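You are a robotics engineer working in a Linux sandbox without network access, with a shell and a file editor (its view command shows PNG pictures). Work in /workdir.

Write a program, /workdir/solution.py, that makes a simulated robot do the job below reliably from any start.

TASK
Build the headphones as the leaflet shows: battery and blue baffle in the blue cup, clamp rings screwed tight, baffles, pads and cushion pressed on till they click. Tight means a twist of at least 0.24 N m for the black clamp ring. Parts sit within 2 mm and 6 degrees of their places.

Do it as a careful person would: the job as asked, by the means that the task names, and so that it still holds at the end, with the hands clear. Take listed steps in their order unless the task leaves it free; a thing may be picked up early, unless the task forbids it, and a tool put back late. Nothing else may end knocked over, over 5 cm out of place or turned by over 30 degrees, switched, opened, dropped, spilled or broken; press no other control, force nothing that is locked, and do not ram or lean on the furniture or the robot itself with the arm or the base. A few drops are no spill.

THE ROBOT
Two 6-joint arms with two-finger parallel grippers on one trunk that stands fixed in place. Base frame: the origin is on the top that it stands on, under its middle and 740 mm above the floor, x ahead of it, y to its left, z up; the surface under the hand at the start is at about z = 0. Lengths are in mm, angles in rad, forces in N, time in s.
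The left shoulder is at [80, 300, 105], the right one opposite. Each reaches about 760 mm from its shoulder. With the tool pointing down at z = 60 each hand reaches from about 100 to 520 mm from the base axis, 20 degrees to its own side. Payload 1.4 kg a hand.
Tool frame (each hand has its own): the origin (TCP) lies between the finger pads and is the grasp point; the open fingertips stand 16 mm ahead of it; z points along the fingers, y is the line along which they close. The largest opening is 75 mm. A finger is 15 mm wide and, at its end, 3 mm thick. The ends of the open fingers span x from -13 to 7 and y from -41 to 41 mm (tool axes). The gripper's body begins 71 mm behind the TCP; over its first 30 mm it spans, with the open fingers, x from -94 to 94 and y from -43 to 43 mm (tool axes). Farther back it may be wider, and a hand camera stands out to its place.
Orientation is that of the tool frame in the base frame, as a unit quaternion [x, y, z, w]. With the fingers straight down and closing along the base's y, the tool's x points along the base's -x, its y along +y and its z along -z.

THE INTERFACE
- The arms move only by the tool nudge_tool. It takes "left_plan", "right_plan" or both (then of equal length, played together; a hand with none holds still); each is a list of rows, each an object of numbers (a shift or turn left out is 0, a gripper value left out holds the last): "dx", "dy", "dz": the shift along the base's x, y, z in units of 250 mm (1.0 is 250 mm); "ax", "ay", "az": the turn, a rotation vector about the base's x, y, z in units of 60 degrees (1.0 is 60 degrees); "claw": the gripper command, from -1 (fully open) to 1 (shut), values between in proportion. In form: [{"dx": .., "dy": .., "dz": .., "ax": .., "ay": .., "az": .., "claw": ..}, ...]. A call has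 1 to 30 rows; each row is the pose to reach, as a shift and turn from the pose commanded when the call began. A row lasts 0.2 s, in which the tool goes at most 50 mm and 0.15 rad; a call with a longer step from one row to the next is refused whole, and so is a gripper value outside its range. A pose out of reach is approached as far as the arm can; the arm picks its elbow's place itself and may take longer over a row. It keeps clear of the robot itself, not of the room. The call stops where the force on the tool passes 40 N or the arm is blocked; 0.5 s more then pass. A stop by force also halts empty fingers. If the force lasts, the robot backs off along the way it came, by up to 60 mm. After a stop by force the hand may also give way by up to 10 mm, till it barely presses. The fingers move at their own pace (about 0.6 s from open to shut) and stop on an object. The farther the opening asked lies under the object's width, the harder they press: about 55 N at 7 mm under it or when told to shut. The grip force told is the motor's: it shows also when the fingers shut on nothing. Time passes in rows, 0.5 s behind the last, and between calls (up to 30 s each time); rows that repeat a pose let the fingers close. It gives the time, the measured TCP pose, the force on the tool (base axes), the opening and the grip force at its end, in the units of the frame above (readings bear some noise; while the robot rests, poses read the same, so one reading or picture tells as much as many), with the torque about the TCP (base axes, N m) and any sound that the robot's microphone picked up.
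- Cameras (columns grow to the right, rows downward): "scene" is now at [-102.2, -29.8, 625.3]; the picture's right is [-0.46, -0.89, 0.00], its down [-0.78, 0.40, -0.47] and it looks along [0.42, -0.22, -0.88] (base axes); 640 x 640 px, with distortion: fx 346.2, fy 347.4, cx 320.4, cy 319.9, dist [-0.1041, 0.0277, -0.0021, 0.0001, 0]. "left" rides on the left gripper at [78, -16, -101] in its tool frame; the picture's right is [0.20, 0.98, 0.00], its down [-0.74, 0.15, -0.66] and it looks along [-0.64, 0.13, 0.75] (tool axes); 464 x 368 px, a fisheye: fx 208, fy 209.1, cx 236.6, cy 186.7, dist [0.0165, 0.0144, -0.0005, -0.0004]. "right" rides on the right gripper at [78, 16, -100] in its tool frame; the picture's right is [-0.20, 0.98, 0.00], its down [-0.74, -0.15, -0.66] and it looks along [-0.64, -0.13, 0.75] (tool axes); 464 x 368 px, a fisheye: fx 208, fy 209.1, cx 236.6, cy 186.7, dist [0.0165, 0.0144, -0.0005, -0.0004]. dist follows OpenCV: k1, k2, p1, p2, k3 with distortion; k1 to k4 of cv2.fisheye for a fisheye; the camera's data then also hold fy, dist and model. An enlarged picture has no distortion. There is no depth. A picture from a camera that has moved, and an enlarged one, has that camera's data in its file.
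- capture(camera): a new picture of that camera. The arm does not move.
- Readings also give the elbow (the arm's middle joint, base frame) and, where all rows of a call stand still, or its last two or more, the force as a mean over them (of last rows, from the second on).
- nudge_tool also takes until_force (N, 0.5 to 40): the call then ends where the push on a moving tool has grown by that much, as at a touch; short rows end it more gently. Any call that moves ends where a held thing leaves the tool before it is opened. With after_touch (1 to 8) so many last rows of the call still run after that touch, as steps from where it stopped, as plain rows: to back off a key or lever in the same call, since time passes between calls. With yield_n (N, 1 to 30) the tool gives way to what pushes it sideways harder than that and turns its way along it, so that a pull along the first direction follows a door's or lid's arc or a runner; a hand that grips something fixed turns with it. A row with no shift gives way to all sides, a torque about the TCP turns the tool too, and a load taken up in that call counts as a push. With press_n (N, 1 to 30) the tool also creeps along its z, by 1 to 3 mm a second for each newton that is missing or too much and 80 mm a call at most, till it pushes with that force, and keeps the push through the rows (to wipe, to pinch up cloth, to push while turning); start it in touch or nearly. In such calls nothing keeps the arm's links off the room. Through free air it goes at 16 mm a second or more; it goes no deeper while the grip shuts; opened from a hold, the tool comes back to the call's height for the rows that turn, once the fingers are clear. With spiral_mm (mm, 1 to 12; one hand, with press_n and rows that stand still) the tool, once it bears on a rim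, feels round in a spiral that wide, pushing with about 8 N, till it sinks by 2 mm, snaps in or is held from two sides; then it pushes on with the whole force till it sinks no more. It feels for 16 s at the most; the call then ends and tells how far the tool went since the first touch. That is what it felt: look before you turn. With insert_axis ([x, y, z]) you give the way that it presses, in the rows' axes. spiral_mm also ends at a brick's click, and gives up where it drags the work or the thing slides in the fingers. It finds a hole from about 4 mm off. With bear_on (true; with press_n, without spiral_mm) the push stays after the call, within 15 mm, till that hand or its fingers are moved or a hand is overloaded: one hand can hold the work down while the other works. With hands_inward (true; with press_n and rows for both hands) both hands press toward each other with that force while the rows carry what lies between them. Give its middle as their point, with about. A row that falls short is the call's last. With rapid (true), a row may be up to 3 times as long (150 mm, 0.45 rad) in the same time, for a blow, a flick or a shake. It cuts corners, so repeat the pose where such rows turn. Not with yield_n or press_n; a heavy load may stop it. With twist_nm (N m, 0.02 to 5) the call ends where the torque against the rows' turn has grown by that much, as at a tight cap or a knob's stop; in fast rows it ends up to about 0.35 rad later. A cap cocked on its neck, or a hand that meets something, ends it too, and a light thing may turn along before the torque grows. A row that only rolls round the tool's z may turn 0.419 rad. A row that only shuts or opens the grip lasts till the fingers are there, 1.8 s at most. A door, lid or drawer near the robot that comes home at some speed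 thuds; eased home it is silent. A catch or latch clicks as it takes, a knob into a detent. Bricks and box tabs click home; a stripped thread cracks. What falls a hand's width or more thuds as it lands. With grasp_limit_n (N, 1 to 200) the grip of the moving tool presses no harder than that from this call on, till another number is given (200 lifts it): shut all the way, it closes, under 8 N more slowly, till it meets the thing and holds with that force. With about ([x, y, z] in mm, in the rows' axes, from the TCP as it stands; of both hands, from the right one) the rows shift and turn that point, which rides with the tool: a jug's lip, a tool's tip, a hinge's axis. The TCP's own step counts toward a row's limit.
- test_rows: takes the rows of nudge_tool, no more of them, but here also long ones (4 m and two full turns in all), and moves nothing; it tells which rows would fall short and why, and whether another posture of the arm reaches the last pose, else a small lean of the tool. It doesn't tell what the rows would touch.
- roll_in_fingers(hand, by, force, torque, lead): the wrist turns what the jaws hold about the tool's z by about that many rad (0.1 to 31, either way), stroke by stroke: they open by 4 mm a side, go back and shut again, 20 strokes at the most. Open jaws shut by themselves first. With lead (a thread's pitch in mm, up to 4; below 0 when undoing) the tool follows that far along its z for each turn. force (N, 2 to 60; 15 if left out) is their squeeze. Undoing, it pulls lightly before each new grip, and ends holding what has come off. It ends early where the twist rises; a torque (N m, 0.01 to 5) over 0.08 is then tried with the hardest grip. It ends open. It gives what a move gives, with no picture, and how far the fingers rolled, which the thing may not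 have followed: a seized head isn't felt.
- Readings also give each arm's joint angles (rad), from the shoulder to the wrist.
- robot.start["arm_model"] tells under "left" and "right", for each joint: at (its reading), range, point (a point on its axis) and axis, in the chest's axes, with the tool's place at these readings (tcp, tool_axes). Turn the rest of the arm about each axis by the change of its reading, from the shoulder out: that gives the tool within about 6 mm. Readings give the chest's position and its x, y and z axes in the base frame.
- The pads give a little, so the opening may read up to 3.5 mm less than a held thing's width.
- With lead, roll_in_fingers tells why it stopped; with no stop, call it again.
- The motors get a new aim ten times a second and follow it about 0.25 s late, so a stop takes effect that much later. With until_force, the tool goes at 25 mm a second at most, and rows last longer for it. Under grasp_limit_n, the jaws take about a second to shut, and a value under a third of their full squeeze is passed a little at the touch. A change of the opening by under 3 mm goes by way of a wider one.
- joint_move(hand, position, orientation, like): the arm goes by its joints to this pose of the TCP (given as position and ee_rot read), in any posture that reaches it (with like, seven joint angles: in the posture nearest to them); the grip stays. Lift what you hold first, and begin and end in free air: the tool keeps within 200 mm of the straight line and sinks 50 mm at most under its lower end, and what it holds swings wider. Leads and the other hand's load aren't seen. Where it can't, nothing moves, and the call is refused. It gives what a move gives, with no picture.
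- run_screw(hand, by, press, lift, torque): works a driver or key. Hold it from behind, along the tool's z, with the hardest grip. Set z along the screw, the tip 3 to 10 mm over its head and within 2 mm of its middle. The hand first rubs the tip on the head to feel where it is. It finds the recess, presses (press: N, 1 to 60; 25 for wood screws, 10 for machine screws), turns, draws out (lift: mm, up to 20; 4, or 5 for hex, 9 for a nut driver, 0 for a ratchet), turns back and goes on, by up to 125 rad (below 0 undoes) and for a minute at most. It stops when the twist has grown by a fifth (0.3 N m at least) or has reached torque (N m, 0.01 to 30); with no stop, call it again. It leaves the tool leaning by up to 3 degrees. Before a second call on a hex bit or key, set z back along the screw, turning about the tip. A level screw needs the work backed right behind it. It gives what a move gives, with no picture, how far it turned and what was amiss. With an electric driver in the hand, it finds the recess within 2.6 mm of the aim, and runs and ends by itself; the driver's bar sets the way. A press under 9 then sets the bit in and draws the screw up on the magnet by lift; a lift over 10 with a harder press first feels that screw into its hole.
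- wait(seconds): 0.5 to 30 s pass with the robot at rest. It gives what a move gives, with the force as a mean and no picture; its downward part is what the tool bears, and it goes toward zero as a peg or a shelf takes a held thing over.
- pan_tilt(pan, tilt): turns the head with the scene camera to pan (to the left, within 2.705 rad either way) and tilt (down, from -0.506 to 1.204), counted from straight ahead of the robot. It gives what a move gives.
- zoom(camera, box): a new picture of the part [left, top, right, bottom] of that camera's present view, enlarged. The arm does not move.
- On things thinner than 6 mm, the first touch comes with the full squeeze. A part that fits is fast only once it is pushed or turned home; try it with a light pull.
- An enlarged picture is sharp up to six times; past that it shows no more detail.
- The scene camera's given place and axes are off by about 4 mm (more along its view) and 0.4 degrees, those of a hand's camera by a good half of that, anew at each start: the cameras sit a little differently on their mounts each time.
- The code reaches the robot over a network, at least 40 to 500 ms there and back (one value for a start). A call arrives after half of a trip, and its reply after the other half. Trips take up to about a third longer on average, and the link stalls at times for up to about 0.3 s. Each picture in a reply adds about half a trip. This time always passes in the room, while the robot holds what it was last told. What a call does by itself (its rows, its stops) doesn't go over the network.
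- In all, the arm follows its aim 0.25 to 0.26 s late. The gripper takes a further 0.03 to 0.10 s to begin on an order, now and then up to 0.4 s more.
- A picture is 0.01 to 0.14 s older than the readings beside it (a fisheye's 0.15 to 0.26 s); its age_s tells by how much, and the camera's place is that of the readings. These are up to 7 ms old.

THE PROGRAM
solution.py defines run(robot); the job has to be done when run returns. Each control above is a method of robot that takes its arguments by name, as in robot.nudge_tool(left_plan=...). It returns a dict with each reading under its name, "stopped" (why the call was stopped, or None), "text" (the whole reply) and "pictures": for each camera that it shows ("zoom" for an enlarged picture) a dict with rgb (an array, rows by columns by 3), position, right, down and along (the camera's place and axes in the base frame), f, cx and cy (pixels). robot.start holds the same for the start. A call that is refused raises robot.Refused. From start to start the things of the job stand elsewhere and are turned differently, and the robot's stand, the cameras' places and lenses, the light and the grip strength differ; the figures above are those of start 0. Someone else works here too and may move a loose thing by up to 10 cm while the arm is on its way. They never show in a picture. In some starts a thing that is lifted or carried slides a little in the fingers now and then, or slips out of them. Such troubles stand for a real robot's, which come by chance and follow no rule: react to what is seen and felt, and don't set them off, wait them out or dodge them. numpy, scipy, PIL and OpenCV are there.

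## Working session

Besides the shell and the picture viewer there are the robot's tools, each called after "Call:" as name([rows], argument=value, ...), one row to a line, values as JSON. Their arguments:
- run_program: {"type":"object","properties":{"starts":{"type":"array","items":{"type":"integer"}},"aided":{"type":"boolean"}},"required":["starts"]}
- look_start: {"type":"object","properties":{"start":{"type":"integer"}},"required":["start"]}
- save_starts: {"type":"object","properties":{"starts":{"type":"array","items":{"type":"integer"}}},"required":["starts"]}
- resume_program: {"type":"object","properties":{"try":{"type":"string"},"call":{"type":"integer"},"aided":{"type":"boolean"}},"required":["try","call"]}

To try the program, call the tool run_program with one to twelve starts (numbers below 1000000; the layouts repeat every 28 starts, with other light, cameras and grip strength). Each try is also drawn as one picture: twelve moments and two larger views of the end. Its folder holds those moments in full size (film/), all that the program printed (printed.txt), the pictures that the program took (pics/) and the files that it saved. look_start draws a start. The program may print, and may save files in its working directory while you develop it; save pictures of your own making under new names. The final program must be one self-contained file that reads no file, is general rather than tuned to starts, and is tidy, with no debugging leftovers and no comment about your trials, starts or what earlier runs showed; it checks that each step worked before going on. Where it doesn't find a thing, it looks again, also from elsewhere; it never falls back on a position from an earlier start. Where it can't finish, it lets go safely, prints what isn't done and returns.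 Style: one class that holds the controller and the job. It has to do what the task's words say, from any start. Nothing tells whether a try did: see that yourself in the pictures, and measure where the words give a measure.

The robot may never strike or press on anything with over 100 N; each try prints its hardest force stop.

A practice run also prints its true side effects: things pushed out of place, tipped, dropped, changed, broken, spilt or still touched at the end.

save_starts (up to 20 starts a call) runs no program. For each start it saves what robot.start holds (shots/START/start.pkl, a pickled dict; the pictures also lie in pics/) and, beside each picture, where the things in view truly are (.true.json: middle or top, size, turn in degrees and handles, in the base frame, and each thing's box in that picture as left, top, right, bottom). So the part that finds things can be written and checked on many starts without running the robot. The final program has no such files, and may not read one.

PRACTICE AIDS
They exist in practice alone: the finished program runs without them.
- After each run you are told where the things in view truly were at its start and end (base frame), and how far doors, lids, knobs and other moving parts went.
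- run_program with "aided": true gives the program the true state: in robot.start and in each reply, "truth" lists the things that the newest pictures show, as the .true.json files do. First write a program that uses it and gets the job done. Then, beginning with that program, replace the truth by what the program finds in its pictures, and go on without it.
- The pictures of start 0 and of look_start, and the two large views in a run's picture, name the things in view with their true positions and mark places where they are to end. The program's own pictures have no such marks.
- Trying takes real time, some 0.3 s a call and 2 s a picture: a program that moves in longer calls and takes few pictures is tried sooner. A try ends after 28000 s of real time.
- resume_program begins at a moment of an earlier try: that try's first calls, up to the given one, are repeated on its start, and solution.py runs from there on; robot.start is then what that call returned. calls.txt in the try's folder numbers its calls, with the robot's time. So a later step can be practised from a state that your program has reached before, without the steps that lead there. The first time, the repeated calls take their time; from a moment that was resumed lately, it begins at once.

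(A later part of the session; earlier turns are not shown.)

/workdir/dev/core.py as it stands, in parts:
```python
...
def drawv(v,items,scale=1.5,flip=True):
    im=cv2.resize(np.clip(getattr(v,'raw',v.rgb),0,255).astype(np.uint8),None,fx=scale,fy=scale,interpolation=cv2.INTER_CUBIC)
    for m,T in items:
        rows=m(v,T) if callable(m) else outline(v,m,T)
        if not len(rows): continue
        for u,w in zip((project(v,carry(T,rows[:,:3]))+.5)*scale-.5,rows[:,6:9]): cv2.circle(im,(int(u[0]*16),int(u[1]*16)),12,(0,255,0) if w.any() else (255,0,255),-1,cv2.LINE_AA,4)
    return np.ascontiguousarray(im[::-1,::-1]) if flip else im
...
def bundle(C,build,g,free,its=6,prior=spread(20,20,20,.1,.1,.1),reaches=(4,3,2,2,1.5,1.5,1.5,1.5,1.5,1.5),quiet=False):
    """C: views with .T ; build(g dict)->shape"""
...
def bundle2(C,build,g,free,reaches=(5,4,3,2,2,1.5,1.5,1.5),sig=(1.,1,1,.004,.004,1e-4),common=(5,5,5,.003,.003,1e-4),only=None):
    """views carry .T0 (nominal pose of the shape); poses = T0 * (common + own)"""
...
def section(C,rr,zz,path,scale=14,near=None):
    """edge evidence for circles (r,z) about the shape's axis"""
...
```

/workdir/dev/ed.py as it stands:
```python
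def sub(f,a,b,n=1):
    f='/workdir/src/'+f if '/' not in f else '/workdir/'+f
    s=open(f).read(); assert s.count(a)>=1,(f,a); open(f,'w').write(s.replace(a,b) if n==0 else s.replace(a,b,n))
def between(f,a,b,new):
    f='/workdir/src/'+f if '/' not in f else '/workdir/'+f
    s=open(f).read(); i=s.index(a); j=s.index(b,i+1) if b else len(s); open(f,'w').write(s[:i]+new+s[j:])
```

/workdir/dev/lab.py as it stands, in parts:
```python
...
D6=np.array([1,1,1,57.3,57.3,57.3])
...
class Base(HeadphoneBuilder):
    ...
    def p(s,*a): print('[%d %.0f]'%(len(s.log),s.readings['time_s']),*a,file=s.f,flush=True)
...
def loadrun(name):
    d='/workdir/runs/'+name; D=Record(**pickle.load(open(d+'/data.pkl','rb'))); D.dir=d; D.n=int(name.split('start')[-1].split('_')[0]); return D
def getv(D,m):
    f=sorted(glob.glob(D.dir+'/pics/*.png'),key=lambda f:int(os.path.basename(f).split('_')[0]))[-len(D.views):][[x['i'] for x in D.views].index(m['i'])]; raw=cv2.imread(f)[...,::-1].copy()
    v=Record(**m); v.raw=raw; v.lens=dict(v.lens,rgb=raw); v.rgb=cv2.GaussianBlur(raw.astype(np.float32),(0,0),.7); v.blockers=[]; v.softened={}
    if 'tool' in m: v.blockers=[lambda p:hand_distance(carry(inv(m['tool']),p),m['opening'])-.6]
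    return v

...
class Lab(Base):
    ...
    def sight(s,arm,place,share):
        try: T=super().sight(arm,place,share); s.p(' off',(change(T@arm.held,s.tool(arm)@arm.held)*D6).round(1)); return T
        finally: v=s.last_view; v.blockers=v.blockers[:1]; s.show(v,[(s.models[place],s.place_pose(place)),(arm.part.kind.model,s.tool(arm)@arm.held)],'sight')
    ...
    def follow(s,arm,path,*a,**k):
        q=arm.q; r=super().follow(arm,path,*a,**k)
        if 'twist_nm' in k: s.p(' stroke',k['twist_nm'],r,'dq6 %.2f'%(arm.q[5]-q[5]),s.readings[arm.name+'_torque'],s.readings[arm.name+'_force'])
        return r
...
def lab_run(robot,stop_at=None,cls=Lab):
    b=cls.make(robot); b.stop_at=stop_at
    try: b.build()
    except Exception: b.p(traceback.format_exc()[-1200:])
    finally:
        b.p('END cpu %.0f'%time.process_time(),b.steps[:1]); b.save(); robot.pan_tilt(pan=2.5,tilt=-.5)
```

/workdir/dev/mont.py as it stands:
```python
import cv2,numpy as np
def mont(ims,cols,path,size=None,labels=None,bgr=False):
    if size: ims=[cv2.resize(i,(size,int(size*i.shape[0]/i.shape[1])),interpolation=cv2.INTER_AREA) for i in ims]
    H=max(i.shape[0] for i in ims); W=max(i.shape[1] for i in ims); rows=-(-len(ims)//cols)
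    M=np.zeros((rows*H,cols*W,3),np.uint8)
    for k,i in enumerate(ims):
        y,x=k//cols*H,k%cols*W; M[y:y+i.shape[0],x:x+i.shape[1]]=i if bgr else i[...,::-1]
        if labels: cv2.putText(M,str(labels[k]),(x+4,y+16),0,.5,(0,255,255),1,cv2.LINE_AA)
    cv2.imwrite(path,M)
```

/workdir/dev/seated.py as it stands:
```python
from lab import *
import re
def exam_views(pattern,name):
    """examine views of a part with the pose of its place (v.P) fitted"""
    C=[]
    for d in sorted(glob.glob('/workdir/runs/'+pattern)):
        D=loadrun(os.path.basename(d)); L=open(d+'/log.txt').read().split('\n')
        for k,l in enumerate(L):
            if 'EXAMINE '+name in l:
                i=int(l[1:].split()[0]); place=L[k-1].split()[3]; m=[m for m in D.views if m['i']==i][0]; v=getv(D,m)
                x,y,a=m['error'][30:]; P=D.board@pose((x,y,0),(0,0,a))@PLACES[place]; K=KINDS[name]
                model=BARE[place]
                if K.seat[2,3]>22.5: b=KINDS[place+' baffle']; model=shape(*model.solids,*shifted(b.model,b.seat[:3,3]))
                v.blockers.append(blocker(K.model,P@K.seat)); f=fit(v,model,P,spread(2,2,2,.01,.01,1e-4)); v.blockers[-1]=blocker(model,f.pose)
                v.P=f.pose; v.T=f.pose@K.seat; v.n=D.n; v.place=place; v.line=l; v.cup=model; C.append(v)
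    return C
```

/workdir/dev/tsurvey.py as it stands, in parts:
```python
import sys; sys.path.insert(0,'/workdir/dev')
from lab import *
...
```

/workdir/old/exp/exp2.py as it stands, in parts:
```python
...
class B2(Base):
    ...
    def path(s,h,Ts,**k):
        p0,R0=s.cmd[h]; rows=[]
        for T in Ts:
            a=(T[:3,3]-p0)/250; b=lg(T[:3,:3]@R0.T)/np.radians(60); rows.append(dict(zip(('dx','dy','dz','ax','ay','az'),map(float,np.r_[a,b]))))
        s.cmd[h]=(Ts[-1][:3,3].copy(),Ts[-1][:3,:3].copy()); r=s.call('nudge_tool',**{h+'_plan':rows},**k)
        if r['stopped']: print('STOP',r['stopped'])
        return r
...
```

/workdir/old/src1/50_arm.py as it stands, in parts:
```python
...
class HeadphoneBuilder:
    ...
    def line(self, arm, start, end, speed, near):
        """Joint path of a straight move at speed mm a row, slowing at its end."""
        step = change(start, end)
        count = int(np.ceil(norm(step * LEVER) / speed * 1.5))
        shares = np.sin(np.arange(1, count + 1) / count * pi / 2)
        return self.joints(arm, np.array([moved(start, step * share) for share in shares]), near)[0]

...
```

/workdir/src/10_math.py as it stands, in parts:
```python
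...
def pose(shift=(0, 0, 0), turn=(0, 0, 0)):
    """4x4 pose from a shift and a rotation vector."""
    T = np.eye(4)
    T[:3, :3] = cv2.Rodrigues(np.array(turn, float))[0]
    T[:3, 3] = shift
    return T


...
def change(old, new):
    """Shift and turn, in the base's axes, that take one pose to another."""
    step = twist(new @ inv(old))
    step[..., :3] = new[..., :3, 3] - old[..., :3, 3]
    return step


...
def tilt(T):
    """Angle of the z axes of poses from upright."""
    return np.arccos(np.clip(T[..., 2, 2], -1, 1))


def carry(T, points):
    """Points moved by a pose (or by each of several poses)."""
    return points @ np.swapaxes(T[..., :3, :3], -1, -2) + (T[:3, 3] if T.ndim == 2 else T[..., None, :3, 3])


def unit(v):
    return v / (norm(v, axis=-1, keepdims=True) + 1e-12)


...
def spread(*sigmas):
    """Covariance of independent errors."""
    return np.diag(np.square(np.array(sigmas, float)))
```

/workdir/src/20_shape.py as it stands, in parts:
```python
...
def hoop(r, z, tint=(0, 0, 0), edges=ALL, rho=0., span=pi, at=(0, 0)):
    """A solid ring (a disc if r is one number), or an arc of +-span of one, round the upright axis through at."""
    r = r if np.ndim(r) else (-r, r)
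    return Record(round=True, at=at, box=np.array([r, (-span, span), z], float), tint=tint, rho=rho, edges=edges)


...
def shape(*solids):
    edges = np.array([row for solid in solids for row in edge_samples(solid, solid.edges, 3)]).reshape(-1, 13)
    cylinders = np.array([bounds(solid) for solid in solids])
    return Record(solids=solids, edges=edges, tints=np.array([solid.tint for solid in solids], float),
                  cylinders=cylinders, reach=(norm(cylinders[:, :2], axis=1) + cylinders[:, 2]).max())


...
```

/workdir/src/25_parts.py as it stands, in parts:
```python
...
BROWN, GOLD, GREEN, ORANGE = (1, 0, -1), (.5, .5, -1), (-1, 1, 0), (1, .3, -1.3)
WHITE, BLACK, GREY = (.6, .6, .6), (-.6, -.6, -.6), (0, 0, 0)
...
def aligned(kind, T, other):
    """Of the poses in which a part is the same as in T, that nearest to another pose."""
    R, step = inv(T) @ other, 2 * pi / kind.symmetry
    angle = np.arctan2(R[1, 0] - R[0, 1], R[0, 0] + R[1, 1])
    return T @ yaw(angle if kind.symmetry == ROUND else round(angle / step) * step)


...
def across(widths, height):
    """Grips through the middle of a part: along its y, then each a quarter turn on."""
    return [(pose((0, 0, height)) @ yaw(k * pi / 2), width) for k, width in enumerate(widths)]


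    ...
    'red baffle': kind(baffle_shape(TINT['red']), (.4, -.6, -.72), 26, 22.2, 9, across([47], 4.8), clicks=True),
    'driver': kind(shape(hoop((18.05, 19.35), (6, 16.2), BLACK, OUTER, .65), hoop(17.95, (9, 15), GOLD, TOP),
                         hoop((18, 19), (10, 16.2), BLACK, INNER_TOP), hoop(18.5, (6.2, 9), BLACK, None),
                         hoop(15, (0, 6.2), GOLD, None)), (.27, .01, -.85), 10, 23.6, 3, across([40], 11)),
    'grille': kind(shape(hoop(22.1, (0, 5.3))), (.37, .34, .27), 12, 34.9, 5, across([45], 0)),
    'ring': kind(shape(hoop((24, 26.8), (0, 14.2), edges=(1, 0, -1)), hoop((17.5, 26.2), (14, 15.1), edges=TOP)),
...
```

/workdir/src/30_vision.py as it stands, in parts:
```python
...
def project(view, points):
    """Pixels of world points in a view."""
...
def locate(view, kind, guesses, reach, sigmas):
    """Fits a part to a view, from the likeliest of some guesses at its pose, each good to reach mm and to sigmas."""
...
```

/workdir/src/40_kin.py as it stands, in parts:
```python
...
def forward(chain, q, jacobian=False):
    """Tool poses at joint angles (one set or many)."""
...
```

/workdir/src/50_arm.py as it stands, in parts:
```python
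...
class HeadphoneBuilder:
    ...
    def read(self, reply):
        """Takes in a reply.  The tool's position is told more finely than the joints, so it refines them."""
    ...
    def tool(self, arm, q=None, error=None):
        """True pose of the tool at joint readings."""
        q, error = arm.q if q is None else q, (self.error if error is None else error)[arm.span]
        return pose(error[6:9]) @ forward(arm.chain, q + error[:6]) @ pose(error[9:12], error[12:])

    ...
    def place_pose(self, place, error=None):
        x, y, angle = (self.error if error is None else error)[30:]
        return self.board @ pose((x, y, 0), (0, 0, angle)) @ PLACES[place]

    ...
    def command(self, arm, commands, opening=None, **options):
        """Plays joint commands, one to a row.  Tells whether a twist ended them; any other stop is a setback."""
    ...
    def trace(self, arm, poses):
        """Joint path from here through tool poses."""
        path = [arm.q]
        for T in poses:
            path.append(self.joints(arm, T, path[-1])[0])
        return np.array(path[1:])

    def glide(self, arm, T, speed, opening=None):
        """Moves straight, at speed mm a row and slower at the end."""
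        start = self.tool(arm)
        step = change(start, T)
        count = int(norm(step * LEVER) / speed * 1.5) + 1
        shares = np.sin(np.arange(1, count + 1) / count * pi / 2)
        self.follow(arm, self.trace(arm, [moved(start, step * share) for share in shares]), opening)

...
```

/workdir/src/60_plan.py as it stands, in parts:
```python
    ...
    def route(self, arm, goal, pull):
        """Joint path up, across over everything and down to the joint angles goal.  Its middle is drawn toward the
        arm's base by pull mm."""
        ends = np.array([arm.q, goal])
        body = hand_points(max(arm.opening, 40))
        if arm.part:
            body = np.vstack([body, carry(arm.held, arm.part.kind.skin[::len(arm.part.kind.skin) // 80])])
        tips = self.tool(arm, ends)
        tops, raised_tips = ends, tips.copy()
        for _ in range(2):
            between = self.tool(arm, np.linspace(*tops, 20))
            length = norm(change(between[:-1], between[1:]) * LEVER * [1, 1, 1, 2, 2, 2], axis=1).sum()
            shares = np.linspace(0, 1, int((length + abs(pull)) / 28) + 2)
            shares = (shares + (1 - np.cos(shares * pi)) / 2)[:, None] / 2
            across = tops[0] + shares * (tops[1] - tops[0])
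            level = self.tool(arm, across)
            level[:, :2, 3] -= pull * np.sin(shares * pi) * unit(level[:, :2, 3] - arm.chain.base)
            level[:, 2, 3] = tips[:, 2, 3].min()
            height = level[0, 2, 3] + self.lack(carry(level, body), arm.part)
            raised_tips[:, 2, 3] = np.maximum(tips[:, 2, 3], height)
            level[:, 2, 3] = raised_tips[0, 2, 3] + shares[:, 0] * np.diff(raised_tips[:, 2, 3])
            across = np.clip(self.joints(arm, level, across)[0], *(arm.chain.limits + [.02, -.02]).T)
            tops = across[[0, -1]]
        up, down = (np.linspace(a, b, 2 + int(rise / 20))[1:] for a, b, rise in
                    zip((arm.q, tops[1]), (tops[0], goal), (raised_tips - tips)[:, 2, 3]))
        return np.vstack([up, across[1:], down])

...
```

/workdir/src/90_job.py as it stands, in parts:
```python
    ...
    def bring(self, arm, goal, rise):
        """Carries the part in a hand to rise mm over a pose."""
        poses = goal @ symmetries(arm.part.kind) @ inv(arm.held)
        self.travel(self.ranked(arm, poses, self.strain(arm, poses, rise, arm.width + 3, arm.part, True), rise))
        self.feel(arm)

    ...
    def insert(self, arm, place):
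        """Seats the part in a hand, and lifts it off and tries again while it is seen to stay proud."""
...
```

View /tmp/a.png

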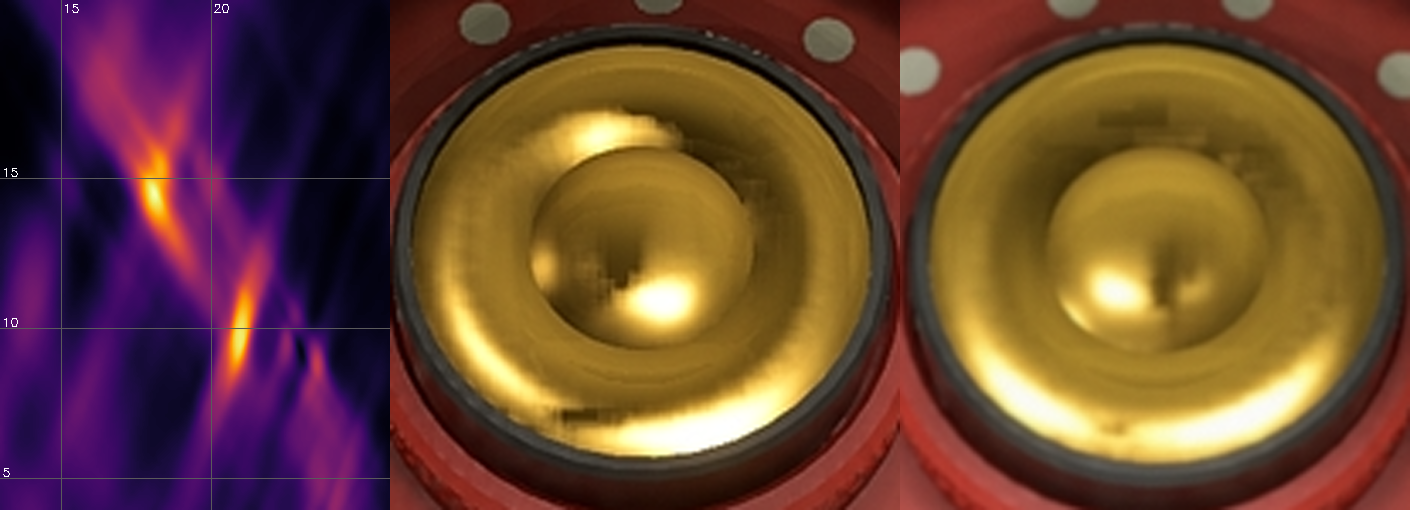

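```bash
cd /workdir && cat >> dev/seated.py <<'E'
def tagged_views(pattern,word,name):
    """views logged as ' see name' / ' held', with the logged-time estimate refitted"""
    C=[]
    for d in sorted(glob.glob('/workdir/runs/'+pattern)):
        D=loadrun(os.path.basename(d))
        for l in open(d+'/log.txt'):
            if word in l and 'FAILED' not in l:
                i=int(l[1:].split()[0]); m=[m for m in D.views if m['i']==i]
                if not m or m[0]['tag']!=name: continue
                v=getv(D,m[0]); v.n=D.n; v.line=l; K=KINDS[name]; v.board=D.board
                v.T=v.tool@v.held if 'held' in word else pose(v.point-K.middle); C.append(v)
    return C
E
cat > /tmp/a.py <<'E'
import sys; sys.path.insert(0,'/workdir/dev')
from seated import *
import core
C=exam_views('026*','driver')
for v in C: v.T0=v.T
def build(g): return shape(hoop((g['ri'],g['ro']),(g['bot'],g['top']),BLACK,OUTER,g['rho']),hoop(g['rg'],(9,g['zg']),GOLD,TOP),hoop((g['rg']+.02,19),(10,g['top']-.3),BLACK,None),hoop(18.5,(6.2,9),BLACK,None),hoop(15,(0,6.2),GOLD,None))
g=dict(ri=18.1,ro=19.9,bot=6,top=15.8,rho=.8,rg=18.1,zg=14.5)
g=bundle2(C,build,g,['ro','top','rg','zg','ri'],reaches=(3,2,2,1.5,1.5,1.5),sig=(.25,.25,.05,.001,.001,1e-4),common=(.05,.05,.01,1e-4,1e-4,1e-4))
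S=[v for v in tagged_views('026*',' see ','driver') if 'tilt 0' in v.line or 'tilt 1 ' in v.line][::3]+tagged_views('026*',' held ','driver')[::3]
K=Record(model=build(g),symmetry=24)
for v in S: f=locate(v,K,[v.T],8,(5,5,4,.02,.02,.15)); v.T=f.pose; v.s=f.score
print(np.round([v.s for v in S],2)); S=[v for v in S if v.s>.55]
g=bundle(S,build,g,['bot'],prior=spread(20,20,20,.02,.02,.02))
m=build(g)
for v in C:
    f=locate(v,Record(model=m,symmetry=24),[v.T0],6,(2,2,2,.05,.05,.05)); print('%.2f'%f.score,(change(aligned(KINDS['driver'],v.T0,f.pose),f.pose)*D6).round(1),end='; ')
mont([drawv(v,[(m,v.T)],1) for v in S[:4]+S[-4:]],4,'/tmp/a.png',size=380)
E
rm -f /tmp/a.png; python3 /tmp/a.py | sed 's/  */ /g'
```

```text
ro=20.60(0.08), top=13.80(0.22), rg=18.14(0.03), zg=14.37(0.15), ri=18.11(1.00) med 0.391 common [-0. 0. -0. 0. 0. 0.] sd [0.12 0.14 0. 0. 0. 0. ]
[0.61 0.54 0.59 0.61 0.53 0.54 0.64 0.55 0.62 0.34 0.6 0.55 0.62 0.56 0.61 0.42 0.58 0.49 0.46 0.46 0.46 0.41 0.44 0.47 0.48 0.51 0.4 ]
bot=6.05(0.09) med 0.377
0.81 [-0.4 0.1 0.5 -0.4 0.9 0. ]; 0.76 [-0.4 0.7 0.8 0.4 1.4 0. ]; 0.89 [-0.3 0.1 0.2 0. 0.3 -0. ]; 0.73 [-0.7 -0.3 1. -0.1 0.9 -0. ]; 0.74 [-0.5 0.4 0.6 0.1 1. 0. ]; 0.80 [-0.9 0.2 0.8 -0.4 1.1 -0. ]; 0.78 [-0.7 -0.2 0.9 -0. 1.1 -0. ]; 0.85 [-0.5 -0.2 0.4 0.2 0.6 -0. ]; 0.75 [-0.4 0.2 0.5 0.5 0.7 -0. ]; 0.82 [0.3 0.4 0.4 0.5 0.1 0. ]; 0.88 [-0.6 0.2 0.7 0.7 1.5 -0. ]; 0.89 [-0.8 0.4 0.6 0.9 1.4 -0. ]; 0.85 [-0.8 0.2 0.6 0.8 1.5 -0. ]; 0.90 [-0.4 0.1 0.8 1. 1.4 -0. ]; 0.81 [-0.3 0.3 0.8 -0.1 1. -0. ]; 
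```

View /tmp/a.png

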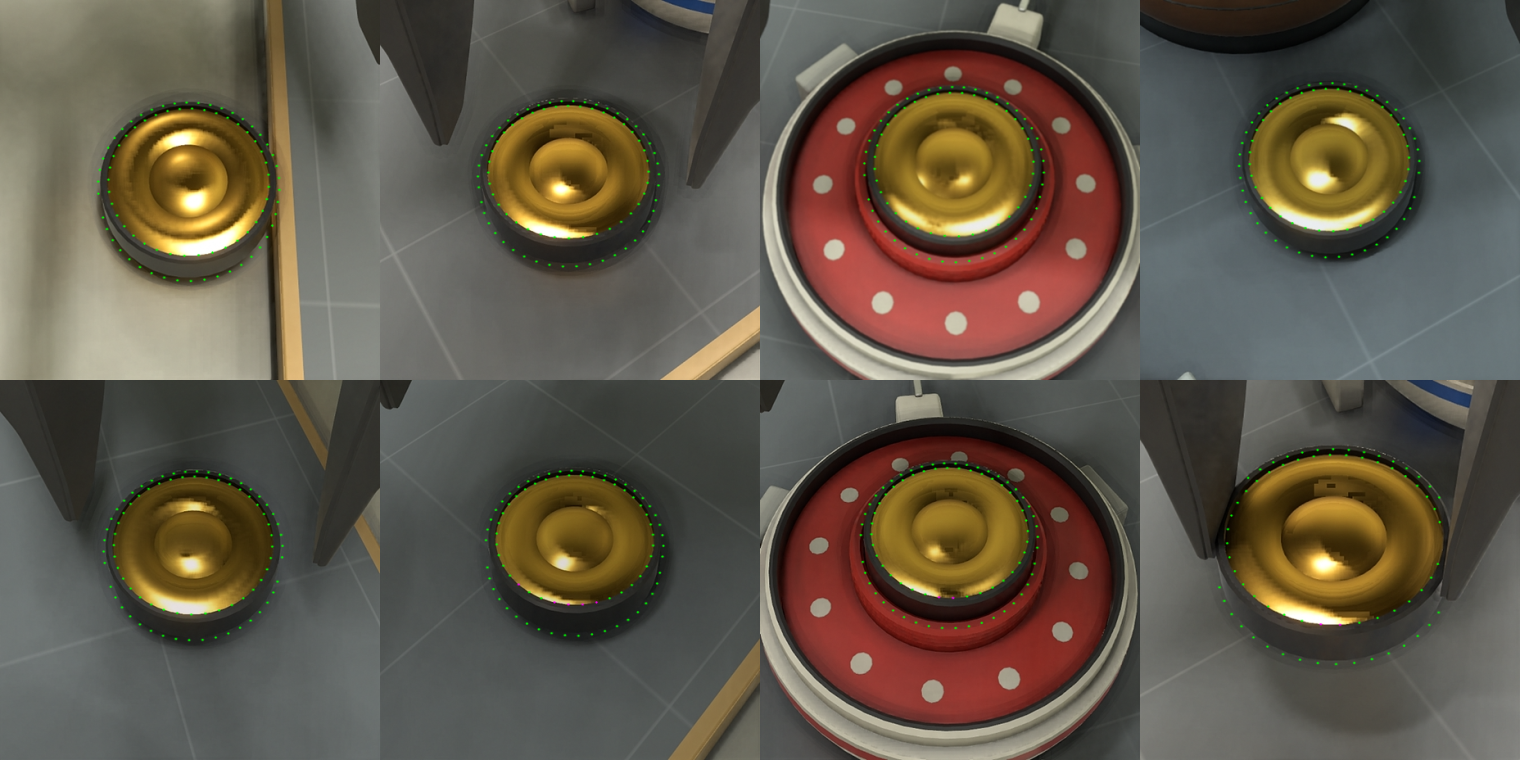

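```bash
cd /workdir && cat > /tmp/a.py <<'E'
import sys; sys.path.insert(0,'/workdir/dev')
from seated import *
import core
C=exam_views('026*','driver')
for v in C: v.T0=v.T
def build(g,outer=None): return shape(hoop((18.3,g['ro']),(g['bot'],g['top']),BLACK,outer,g['rho']),hoop(g['rg'],(9,g['zg']),GOLD,TOP),hoop((g['ri'],19),(g['zg']+.2,g['zi']),BLACK,INNER_TOP),hoop((g['rg']+.02,19),(9,g['zg']+.3),BLACK,None),hoop(18.5,(6.2,9),BLACK,None),hoop(15,(0,6.2),GOLD,None))
_o=core.outline
def only_tinted(*a,**k): r=_o(*a,**k); return r[r[:,6:9].any(1)]
core.outline=only_tinted
g=dict(ri=18.25,zi=15.6,ro=19.9,bot=6,top=15.6,rho=.8,rg=18.1,zg=14.4)
g=bundle2(C,build,g,['rg','zg','ri','zi'],reaches=(2,2,2,1.5,1.5,1.5),sig=(.25,.25,.05,.001,.001,1e-4),common=(.05,.05,.01,1e-4,1e-4,1e-4))
m=build(g)
for v in C:
    f=locate(v,Record(model=m,symmetry=24),[v.T0],6,(2,2,2,.05,.05,.05)); print('%.2f'%f.score,(change(aligned(KINDS['driver'],v.T0,f.pose),f.pose)*D6).round(1)[:5],end='; ')
S=[v for v in tagged_views('026*',' see ','driver') if ('tilt 0' in v.line or 'tilt 1 ' in v.line) and float(v.line.split()[-1])<10][::2]
K=Record(model=m,symmetry=24)
for v in S: f=locate(v,K,[v.T],8,(5,5,4,.005,.005,.15)); v.T=f.pose; v.s=f.score
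print(np.round([v.s for v in S],2)); S=[v for v in S if v.s>.7]
section(S,np.arange(16,23,.05),np.arange(3,19,.1),'/tmp/s.png',scale=30)
pickle.dump([(v.T,v.n,v.i) for v in S],open('/tmp/S.pkl','wb'))
ims=[]
for v in S[0],S[5],S[-1]:
    c=project(v,carry(v.T,np.array([0,0,12.]))).round().astype(int); h=int(26*v.lens['f']/norm(v.T[:3,3]-v.pose[:3,3])); ims.append(cv2.resize(drawv(v,[(m,v.T)],2,False)[2*(c[1]-h):2*(c[1]+h),2*(c[0]-h):2*(c[0]+h)][::-1,::-1,::-1],(480,480),interpolation=cv2.INTER_CUBIC))
cv2.imwrite('/tmp/a.png',np.hstack([cv2.imread('/tmp/s.png')[:480]]+ims))
E
rm -f /tmp/a.png; python3 /tmp/a.py | sed 's/  */ /g'
```

```text
rg=18.32(0.10), zg=14.01(0.24), ri=18.16(0.03), zi=14.36(0.15) med 0.231 common [-0. 0. -0. 0. 0. 0.] sd [0.14 0.18 0. 0. 0. 0. ]
0.98 [-0.3 0.2 0.4 -0.3 0.6]; 1.00 [-0. 0.5 0.3 0.2 0.6]; 0.95 [-0.3 0.2 0.3 0.3 0.3]; 1.00 [-0.5 -0.3 0.7 -0.1 0.6]; 0.98 [-0.4 0.3 0.5 0. 1. ]; 0.96 [-0.6 0.3 0.5 0. 0.8]; 1.00 [-0.5 -0.2 0.6 -0. 0.8]; 0.93 [-0.4 -0.3 0.2 -0.1 0.5]; 1.00 [-0.4 0.1 0.4 0.3 0.7]; 0.98 [0.2 0.6 0.6 0.7 0.2]; 0.98 [-0.4 0.2 0.5 0.4 0.6]; 1.00 [-0.7 0.2 0.5 0.3 0.6]; 1.00 [-0.6 0.1 0.5 0.5 0.7]; 1.00 [-0.1 -0. 0.5 0.5 0.6]; 0.98 [-0.3 0.3 0.7 -0. 0.9]; [0.93 0.88 0.86 0.92 0.88 0.85 0.87 0.87 0.92 0.92 0.92 0.96 0.92 0.94 0.89 0.89 0.9 0.88 0.94]Traceback (most recent call last):
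  File "/tmp/a.py", line 24, in <module>
    cv2.imwrite('/tmp/a.png',np.hstack([cv2.imread('/tmp/s.png')[:480]]+ims))
                             ~~~~~~~~~^^^^^^^^^^^^^^^^^^^^^^^^^^^^^^^^^^^^^^
    return _nx.concatenate(arrs, 1, dtype=dtype, casting=casting)
           ~~~~~~~~~~~~~~~^^^^^^^^^^^^^^^^^^^^^^^^^^^^^^^^^^^^^^^
ValueError: all the input array dimensions except for the concatenation axis must match exactly, but along dimension 0, the array at index 0 has size 240 and the array at index 1 has size 480
```

View /tmp/a.png

```text
The path /tmp/a.png does not exist. Please provide a valid path.
```

```bash
cd /workdir && sed -i 's/np.arange(16,23,.05),np.arange(3,19,.1)/np.arange(15,24,.1),np.arange(3,19,.1)/' /tmp/a.py && rm -f /tmp/a.png; python3 /tmp/a.py >/dev/null
```

```text
(no output)
```

View /tmp/a.png

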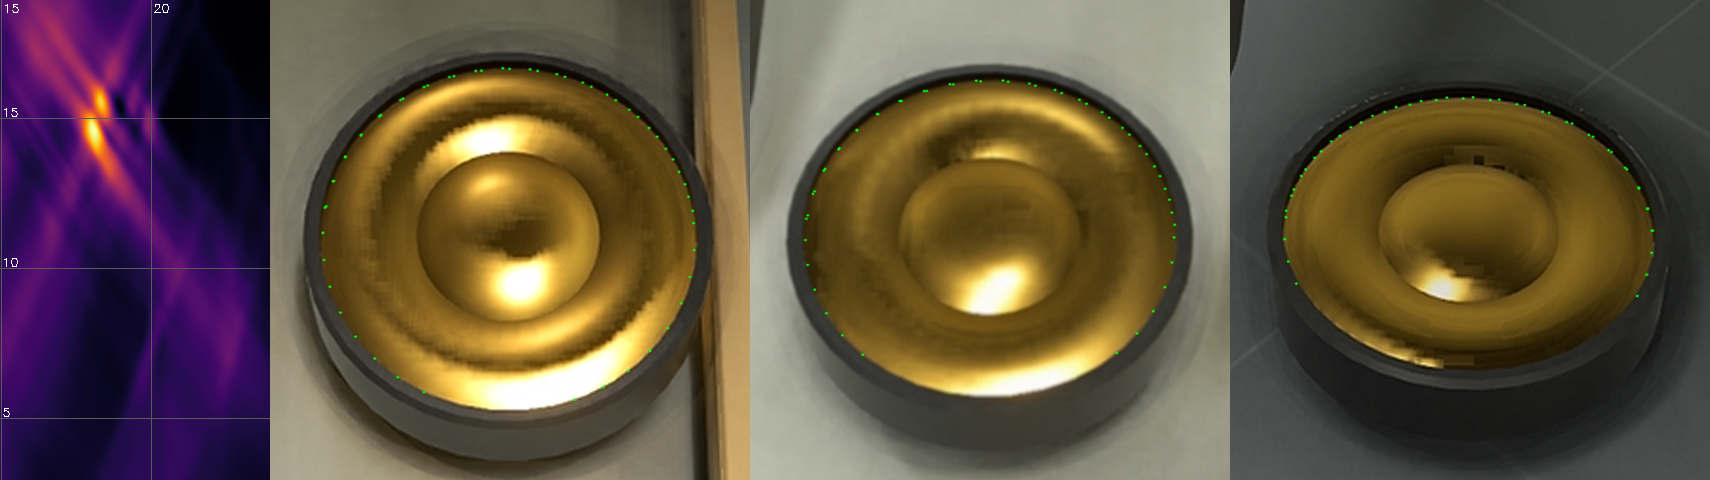

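```bash
cd /workdir && cat > /tmp/a.py <<'E'
import sys; sys.path.insert(0,'/workdir/dev')
from seated import *
C=exam_views('026*','driver')
for v in C: v.T0=v.T
def build(g): return shape(hoop(g['rg'],(9,g['zg']),GOLD,TOP),hoop((g['ri'],19.4),(9,g['zi']),BLACK,INNER_TOP),hoop((18.4,g['ro']),(g['bot'],g['top']),BLACK,OUTER,g['rho']),hoop((g['rg']+.02,18.6),(7.5,14),BLACK,None),hoop(15,(0,9),GOLD,None))
g=dict(ri=18.3,zi=15.5,ro=19.97,bot=6.5,top=15.5,rho=.7,rg=18.05,zg=14.4)
S=[v for v in tagged_views('026*',' see ','driver') if ('tilt 0' in v.line or 'tilt 1 ' in v.line) and float(v.line.split()[-1])<10][::2]
K=Record(model=build(g),symmetry=24)
for v in S: f=locate(v,K,[v.T],8,(5,5,4,.005,.005,.15)); v.T=f.pose; v.s=f.score
print(np.round([v.s for v in S],2))
g=bundle(S,build,g,['bot','ro','top','ri','zi'],prior=spread(20,20,20,.003,.003,.003),reaches=(4,4,3,2,1.5,1.5))
m=build(g)
for v in C:
    f=locate(v,Record(model=m,symmetry=24),[v.T0],6,(2,2,2,.05,.05,.05)); print('%.2f'%f.score,(change(aligned(KINDS['driver'],v.T0,f.pose),f.pose)*D6).round(1)[:5],end='; ')
print()
for v in S:
    f=locate(v,Record(model=m,symmetry=24),[v.T],8,(5,5,4,.06,.06,.15)); print('%.2f t%.1f z%.1f'%(f.score,np.degrees(tilt(f.pose)),f.pose[2,3]),end='; ')
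ims=[]
for v in S[0],S[5],S[-1]:
    c=project(v,carry(v.T,np.array([0,0,12.]))).round().astype(int); h=int(26*v.lens['f']/norm(v.T[:3,3]-v.pose[:3,3])); ims.append(cv2.resize(drawv(v,[(m,v.T)],2,False)[2*(c[1]-h):2*(c[1]+h),2*(c[0]-h):2*(c[0]+h)][::-1,::-1,::-1],(400,400),interpolation=cv2.INTER_CUBIC))
cv2.imwrite('/tmp/a.png',np.hstack(ims))
E
rm -f /tmp/a.png; python3 /tmp/a.py | sed 's/  */ /g'
```

```text
[0.69 0.47 0.59 0.42 0.7 0.8 0.38 0.35 0.42 0.42 0.41 0.37 0.35 0.39 0.67 0.61 0.68 0.78 0.35]
bot=6.63(0.18), ro=19.54(0.14), top=15.36(0.13), ri=17.88(0.06), zi=15.23(0.12) med 0.587
0.80 [-1.3 -0.3 1.9 0.2 0.6]; 0.71 [-1. 1.2 1.9 0. 0.3]; 0.81 [-0.9 1. 2.1 -0.2 0.2]; 0.73 [-1.5 -0.4 2.1 -0.4 0.2]; 0.63 [-1.2 0.8 1.9 -0.4 0.2]; 0.65 [-1.6 0.5 2.1 -0.3 0.2]; 0.66 [-1.4 -0.1 2. -0.3 0.2]; 0.69 [-1.2 -0.7 1.8 0.5 0.1]; 0.68 [-1.3 0.7 2. 0.1 0.4]; 0.71 [-0. 1.5 2.3 0.1 -0. ]; 0.62 [-1.8 1.1 1.9 0.7 1.4]; 0.59 [-2.2 1.3 1.9 0.8 1.5]; 0.54 [-2. 1. 1.7 0.8 1.2]; 0.63 [-1.6 0.9 1.8 0.9 1.5]; 0.75 [-1.4 0.4 2.6 0.1 0.6]; 
0.57 t2.3 z6.2; 0.51 t2.0 z13.5; 0.55 t1.1 z13.7; 0.52 t1.7 z14.9; 0.67 t0.4 z2.5; 0.64 t0.7 z3.4; 0.59 t1.4 z14.8; 0.58 t1.0 z16.8; 0.56 t1.2 z16.7; 0.56 t1.6 z16.5; 0.51 t3.6 z19.0; 0.48 t1.8 z18.6; 0.53 t1.5 z19.5; 0.54 t1.8 z18.5; 0.65 t0.7 z3.3; 0.56 t0.6 z14.9; 0.59 t2.2 z14.4; 0.62 t0.8 z16.4; 0.45 t2.8 z16.7; 
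```

View /tmp/a.png

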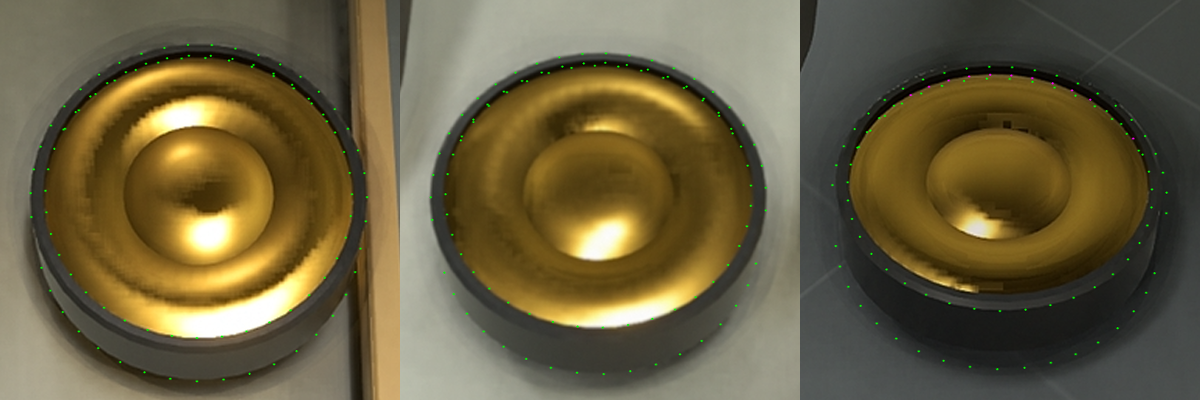

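```bash
cd /workdir && python3 - <<'E'
s=open('/tmp/a.py').read()
s=s.replace("BLACK,INNER_TOP),hoop((18.4","BLACK,INNER_TOP,.2),hoop((18.4").replace("ri=18.3,","ri=18.25,").replace("['bot','ro','top','ri','zi']","['bot','ro','top','zi']")
s=s.replace("S=[v for v in tagged","g=bundle2(C,lambda g:shape(*[Record(**{**vars(x),'edges':None if k==2 else x.edges}) for k,x in enumerate(build(g).solids)]),g,['rg','zg','zi'],reaches=(2,2,2,1.5,1.5,1.5),sig=(.25,.25,.05,.001,.001,1e-4),common=(.05,.05,.01,1e-4,1e-4,1e-4))\nS=[v for v in tagged")
s=s.replace("['bot','ro','top','zi']","['bot','ro','top']")
open('/tmp/a.py','w').write(s)
E
rm -f /tmp/a.png; python3 /tmp/a.py | sed 's/  */ /g'
```

```text
rg=18.34(0.12), zg=13.99(0.26), zi=15.19(0.20) med 0.198 common [-0.01 0. -0. -0. -0. -0. ] sd [0.13 0.17 0. 0. 0. 0. ]
[0.5 0.49 0.55 0.62 0.71 0.88 0.57 0.61 0.69 0.51 0.66 0.38 0.42 0.42 0.7 0.58 0.65 0.84 0.39]
bot=6.31(0.09), ro=19.97(0.03), top=15.10(0.06) med 0.325
0.85 [-0.4 0.1 0.6 -0.2 0.6]; 0.77 [-0.1 0.5 0.4 -0.1 0.5]; 0.86 [-0.4 0.3 0.5 0.3 0.2]; 0.68 [-0.4 -0.3 0.5 -0. 0.2]; 0.70 [-0.2 0.3 0.3 -0.3 0.1]; 0.75 [-0.6 0.3 0.6 0. 0.4]; 0.72 [-0.4 -0.2 0.4 0.1 0.3]; 0.87 [-0.7 -0.4 0.7 -0.2 0.6]; 0.75 [-0.4 0.1 0.4 0.2 0.4]; 0.90 [0.2 0.6 0.7 0.5 0.1]; 0.78 [-0.2 0. 0.4 0.2 0.4]; 0.75 [-0.6 0.1 0.4 0.2 0.6]; 0.74 [-0.6 0.1 0.5 0.3 0.5]; 0.72 [-0. -0.1 0.4 0.4 0.4]; 0.84 [-0.2 0.4 0.6 0.1 0.6]; 
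0.61 t2.0 z4.9; 0.66 t0.5 z11.3; 0.77 t1.0 z12.0; 0.74 t0.6 z13.3; 0.78 t0.1 z1.3; 0.87 t0.5 z2.0; 0.58 t0.8 z12.8; 0.40 t4.4 z15.3; 0.63 t0.1 z14.2; 0.54 t2.3 z16.9; 0.58 t2.3 z16.0; 0.51 t2.0 z18.7; 0.57 t0.6 z18.2; 0.39 t4.8 z18.8; 0.83 t0.9 z1.6; 0.50 t3.5 z13.0; 0.73 t0.3 z11.9; 0.86 t0.8 z14.8; 0.51 t2.8 z15.5; 
```

```bash
cd /workdir && cat > /tmp/a.py <<'E'
import sys; sys.path.insert(0,'/workdir/dev')
from seated import *
C=exam_views('026*','driver')
S=[v for v in tagged_views('026*',' see ','driver') if ('tilt 0' in v.line or 'tilt 1 ' in v.line) and float(v.line.split()[-1])<10][::2]
H=tagged_views('026*',' held ','driver')[::3]
def build(g): return shape(hoop(g['rg'],(9,g['zg']),GOLD,TOP),hoop((g['ri'],19.4),(9,g['zi']),BLACK,INNER_TOP,.2),hoop((g['rg']+.02,20),(6.3,14),BLACK,None),hoop(15,(0,9),GOLD,None))
for g in dict(ri=18.3,zi=15.4,rg=18.2,zg=14.2),dict(ri=18.35,zi=15.45,rg=18.25,zg=14.3):
    K=Record(model=build(g),symmetry=24); o=[]
    for v in C:
        f=locate(v,K,[v.T],6,(2,2,2,.05,.05,.05)); d=change(aligned(KINDS['driver'],v.T,f.pose),f.pose)*D6; u=unit((v.pose[:3,3]-v.T[:3,3])[:2]); o.append([f.score,d[:2]@u,d[2],d[4]*u[0]-d[3]*u[1]])
    print(np.mean(o,0),np.std(o,0))
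for v in S:
    f=locate(v,K,[v.T],8,(5,5,4,.06,.06,.15)); print('%d %.2f t%.1f z%.1f'%(v.n,f.score,np.degrees(tilt(f.pose)),f.pose[2,3]),end='; ')
print()
for v in H:
    f=locate(v,K,[v.T],5,(1.5,1.5,1.5,.04,.04,.04)); print('%d %.2f t%.1f'%(v.n,f.score,np.degrees(tilt(f.pose))),(change(v.T,f.pose)[:3]).round(1),end='; ')
E
python3 /tmp/a.py | sed 's/  */ /g'
```

```text
[ 0.97 0.43 0.56 -0.28] [0.03 0.2 0.14 0.23]
[ 0.97 0.25 0.12 -0.4 ] [0.03 0.18 0.14 0.23]
36 0.93 t0.5 z2.1; 36 0.93 t0.9 z11.4; 36 0.93 t1.3 z12.1; 36 0.97 t0.9 z13.4; 41 0.97 t0.6 z1.6; 41 0.86 t0.4 z1.8; 41 0.91 t0.8 z12.8; 41 0.95 t0.7 z14.1; 46 0.98 t0.4 z14.1; 46 1.00 t0.8 z13.9; 46 0.87 t0.7 z15.4; 46 1.00 t0.4 z14.9; 46 0.93 t0.3 z15.1; 46 0.93 t0.2 z15.0; 48 1.00 t0.9 z1.3; 48 0.98 t0.9 z13.1; 53 1.00 t0.9 z12.3; 53 0.95 t1.1 z14.7; 53 0.68 t2.5 z15.7; 
36 0.67 t2.9 [-1.6 1.2 -0.3]; 36 0.80 t0.4 [ 1.4 -2. -0.4]; 41 0.72 t0.9 [1.5 0. 0.1]; 41 0.68 t1.4 [ 1.4 0.4 -0.8]; 46 0.78 t1.1 [ 1.7 -0.1 -0.5]; 46 0.66 t1.5 [ 2.6 -0.6 0.2]; 46 0.63 t1.6 [ 0.3 1.2 -0.6]; 46 0.61 t1.7 [1.1 1.3 1.2]; 48 0.71 t2.1 [ 1.3 -0.5 0.1]; 48 0.68 t1.1 [ 0.1 -1.1 -0.7]; 53 0.68 t1.9 [-0.5 0.7 0.5]; 53 0.58 t1.8 [ 0.4 -0.1 -0.6]; 
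```

```bash
cd /workdir && grep -h "STEP\| off\|SLID" runs/026*/log.txt | python3 -c "
import sys,re
cur=None;out={}
for l in sys.stdin:
    if 'STEP' in l: cur=' '.join(l.split()[4:-3]); out.setdefault(cur,[]).append([]); continue
    if 'SLID' in l: out[cur][-1].append('S'); continue
    v=[float(x) for x in re.findall(r'-?\d+\.\d*',l.split('off')[1])]
    if v[2]<5.5: out[cur][-1].append('(%.1f,%.1f,%.1f)'%tuple(v[:3]))
for k in ('battery','module','felt'): print(k,' | '.join(''.join(x) for x in out[k]))
"; dev/lg 026_start47 ' fix .* True\| off' 200 | sed -n '/felt red/,$p' | head -40
```

```text
battery (-2.6,2.1,4.4)S(-0.6,0.5,0.9) | (0.2,0.4,0.8) | (-2.1,-1.9,3.2)(0.7,-3.7,2.7)(-2.5,-1.6,3.3)(0.1,-0.2,0.3) | S(0.3,-0.4,1.0) | (0.1,0.4,0.6) | (-0.0,0.1,0.5)
module (0.2,0.2,-0.2) | S(0.0,0.5,1.9)(1.0,4.4,2.6)(-0.6,3.4,2.7)(-0.6,0.5,2.0)S(-0.6,2.9,2.6)(-0.2,2.5,2.6)(-0.2,2.4,2.6)(-0.7,2.5,2.6)S(0.3,0.2,1.1) | (-2.9,0.1,2.4)(0.0,0.3,-0.2) | (-2.9,0.6,2.4)(-2.8,0.8,2.3)S(0.1,0.3,-0.0) | (0.3,-0.3,-0.1) | (0.1,4.1,2.5)S(-0.8,2.4,1.8)(0.2,4.6,1.7)(-0.1,3.3,1.7)S(0.1,0.0,-0.1)
felt (0.2,-1.5,-0.3) | S(1.3,0.1,-0.4)(-0.5,1.4,-0.0) | (0.1,-1.2,-0.3) | S(-1.3,1.3,0.3) | (-1.1,0.3,-0.3) | (2.0,-1.4,-0.1)(-1.9,-0.2,-0.2) | S(-0.3,-0.8,0.0) | S(-1.2,-0.8,0.5) | S(-0.0,-1.5,-0.2) | (0.6,0.6,-0.1) | (0.5,-1.4,-0.3) | (-1.7,0.4,-0.2)
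[122 188] STEP assemble felt red cpu 22
[125 192] see felt right 0.90 [0.1 -1.8 -0.3 -0.3 -0 0 ] tilt 1 dz -0.3
[125 192] option right cost 0.9 pick 0.3 pitch 0.20 at [205 -505 16.] stop None
[127 193] see felt right 0.89 [0.8 -0.2 0.6 -0.3 0 0 ] tilt 1 dz 0.5
[133 200] held 0.99 [-0.2 -0.2 0.2 1.1 0.2 -0.1] 42.7
[140 212] SLID 0.88 [0.3 0.1 -0.4 -0.1 -0.5 0 ]
[145 217] EXAMINE felt True 0.91 [-0.2 -0.9 0.5 0.1 -0.3 0 ] [([287, -301, 28], 0)]
[146 219] STEP assemble felt blue cpu 23
[149 224] see felt right 1.00 [-3 6.8 6.5 2.7 -1.9 -0.1] tilt 1 dz 7.1
[149 224] option right cost 0.6 pick 0.3 pitch 0.20 at [135 104 11.] stop None
[151 226] see felt right 0.95 [0.1 0.1 1.4 0.2 -0.2 -0 ] tilt 1 dz 8.5
[157 232] held 0.83 [-0.1 0 0.8 -0.6 0 0.1] 41.9
[160 238] SLID 0.88 [0.4 -0 -0.8 0.1 -0.1 -0 ]
[169 252] EXAMINE felt False 0.66 [1.4 -1.2 -0.7 1.5 6.6 0 ] [([286, -170, 28], 0)]
[169 252] SETBACK the felt does not sit in its place []
[174 256] see felt right 0.51 [0.9 -1 -1.1 1.5 -0.4 -0.2] tilt 7 dz 7.8
[177 258] see felt right 0.58 [1.8 -1.2 -0.7 0.2 -0.1 -0 ] tilt 7 dz 7.1
[180 260] see felt right 0.56 [3.1 -0.2 -1.1 -1.2 -1 0.1] tilt 6 dz 6.6
[183 262] see felt right 0.52 [-1.1 -2.7 -0.2 1.7 -0.7 -0.2] tilt 6 dz 6.3
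[183 262] SETBACK no sure grip on the felt ['approach']
[185 264] SETBACK no way to bring the felt to its place ['approach', 'approach']
[185 264] SETBACK no way to bring the felt to its place ['approach', 'approach']
[185 264] SETBACK no way to bring the felt to its place ['approach', 'approach']
[185 264] SETBACK no way to bring the felt to its place ['approach', 'approach']
[185 264] SETBACK no way to bring the felt to its place ['approach', 'approach']
[185 264] SETBACK no way to bring the felt to its place ['approach', 'approach']
[185 264] STEP withdraw cpu 31
[187 276] END cpu 31 [('felt', 'blue')]
```

```bash
cd /workdir && python3 - <<'E'
import sys; sys.path.insert(0,'dev')
from ed import *
between('25_parts.py',"    'driver': kind(","    'grille'",'''    'driver': kind(shape(hoop(18.25, (9, 14.3), GOLD, TOP), hoop((18.35, 19.4), (9, 15.45), BLACK, INNER_TOP, .2),
                         hoop((18.27, 20), (6.3, 14), BLACK, None), hoop(15, (0, 9), GOLD, None)),
                   (.27, .01, -.85), 10, 23.6, 3, across([40], 11)),
''')
sub('60_plan.py','[::len(arm.part.kind.skin) // 80]','[::len(arm.part.kind.skin) // 80 + 1]')
E
cat > dev/exp27.py <<'E'
from lab import *
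class X(Lab):
    def dither(s,arm,T,rim,bottom,radius,lead=.7,n=30):
        rows=np.arange(n); heights=np.interp(rows,(0,n*.2,n*.75,n-1),(rim+3.5,rim+1.5,rim-1.5,bottom)); radii=np.interp(rows,(0,n*.2,n*.75,n-1),radius)
        path=s.trace(arm,[pose((0,0,z))@T for z in heights]); levers=norm(forward(arm.chain,path[0],True)[1][:2,3:5],axis=0)
        arm.lead=np.clip((path[-1]-path[0])/.002,-1,1)*[1,1,1,0,0,1]
        path[:,3:5]+=np.c_[np.cos(rows*2*pi/5),np.sin(rows*2*pi/5)]*radii[:,None]/levers
        s.command(arm,path+arm.lead*SLACK*lead)
    def descend(s,arm,T,kind,st):
        if st==0: s.follow(arm,s.trace(arm,[pose((0,0,z))@T for z in np.linspace(kind.entry+4,-2,12)]))
        if st==1: s.dither(arm,T,kind.entry,-2,(2,1.2,1.2,1.2),n=20)
        if st==2: s.dither(arm,T,kind.entry,-2,(2,1.3,3,3))
        if st==3: s.dither(arm,T,kind.entry,-2,(2,1.3,3,3),lead=.45)
    def insert(s,arm,place):
        kind=arm.part.kind; rng=np.random.default_rng(s.n)
        s.bring(arm,s.place_pose(place)@kind.seat,kind.entry+12); T=s.sight(arm,place,1)
        for ep in range(12):
            st=(ep+s.n)%4
            if ep:
                s.glide(arm,pose((0,0,kind.entry+10))@T,5); s.glide(arm,pose((*rng.uniform(-4,4,2),kind.entry+22))@T,8); s.glide(arm,pose((*rng.uniform(-1.5,1.5,2),kind.entry+12))@T,8)
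            drift=np.zeros(3); out=[]
            for k in range(4):
                s.glide(arm,pose((0,0,kind.entry+6)-drift)@T,3)
                if k==0: T=s.sight(arm,place,.5)
                s.descend(arm,pose(-drift)@T,kind,st); s.doubt[30:,30:]+=spread(.7,.7,.004)
                T=s.sight(arm,place,.5); off=change(T@arm.held,s.tool(arm)@arm.held)[:3]; u=unit(T[:2,3]-arm.chain.base)
                out.append([round(float(x),1) for x in(off[:2]@u,off[1]*u[0]-off[0]*u[1],off[2])])
                if off[2]<1.4: break
                drift+=off*[1,1,0]*.8
            s.p('RES',arm.part.name,st,out)
E
cat > solution.py <<'E'
import os,sys; os.environ['OMP_NUM_THREADS']=os.environ['OPENBLAS_NUM_THREADS']='1'; sys.path.insert(0,'/workdir/dev')
from exp27 import *
def run(robot): lab_run(robot,2,X)
E
python3 -c "import solution"
```

```text
(no output)
```

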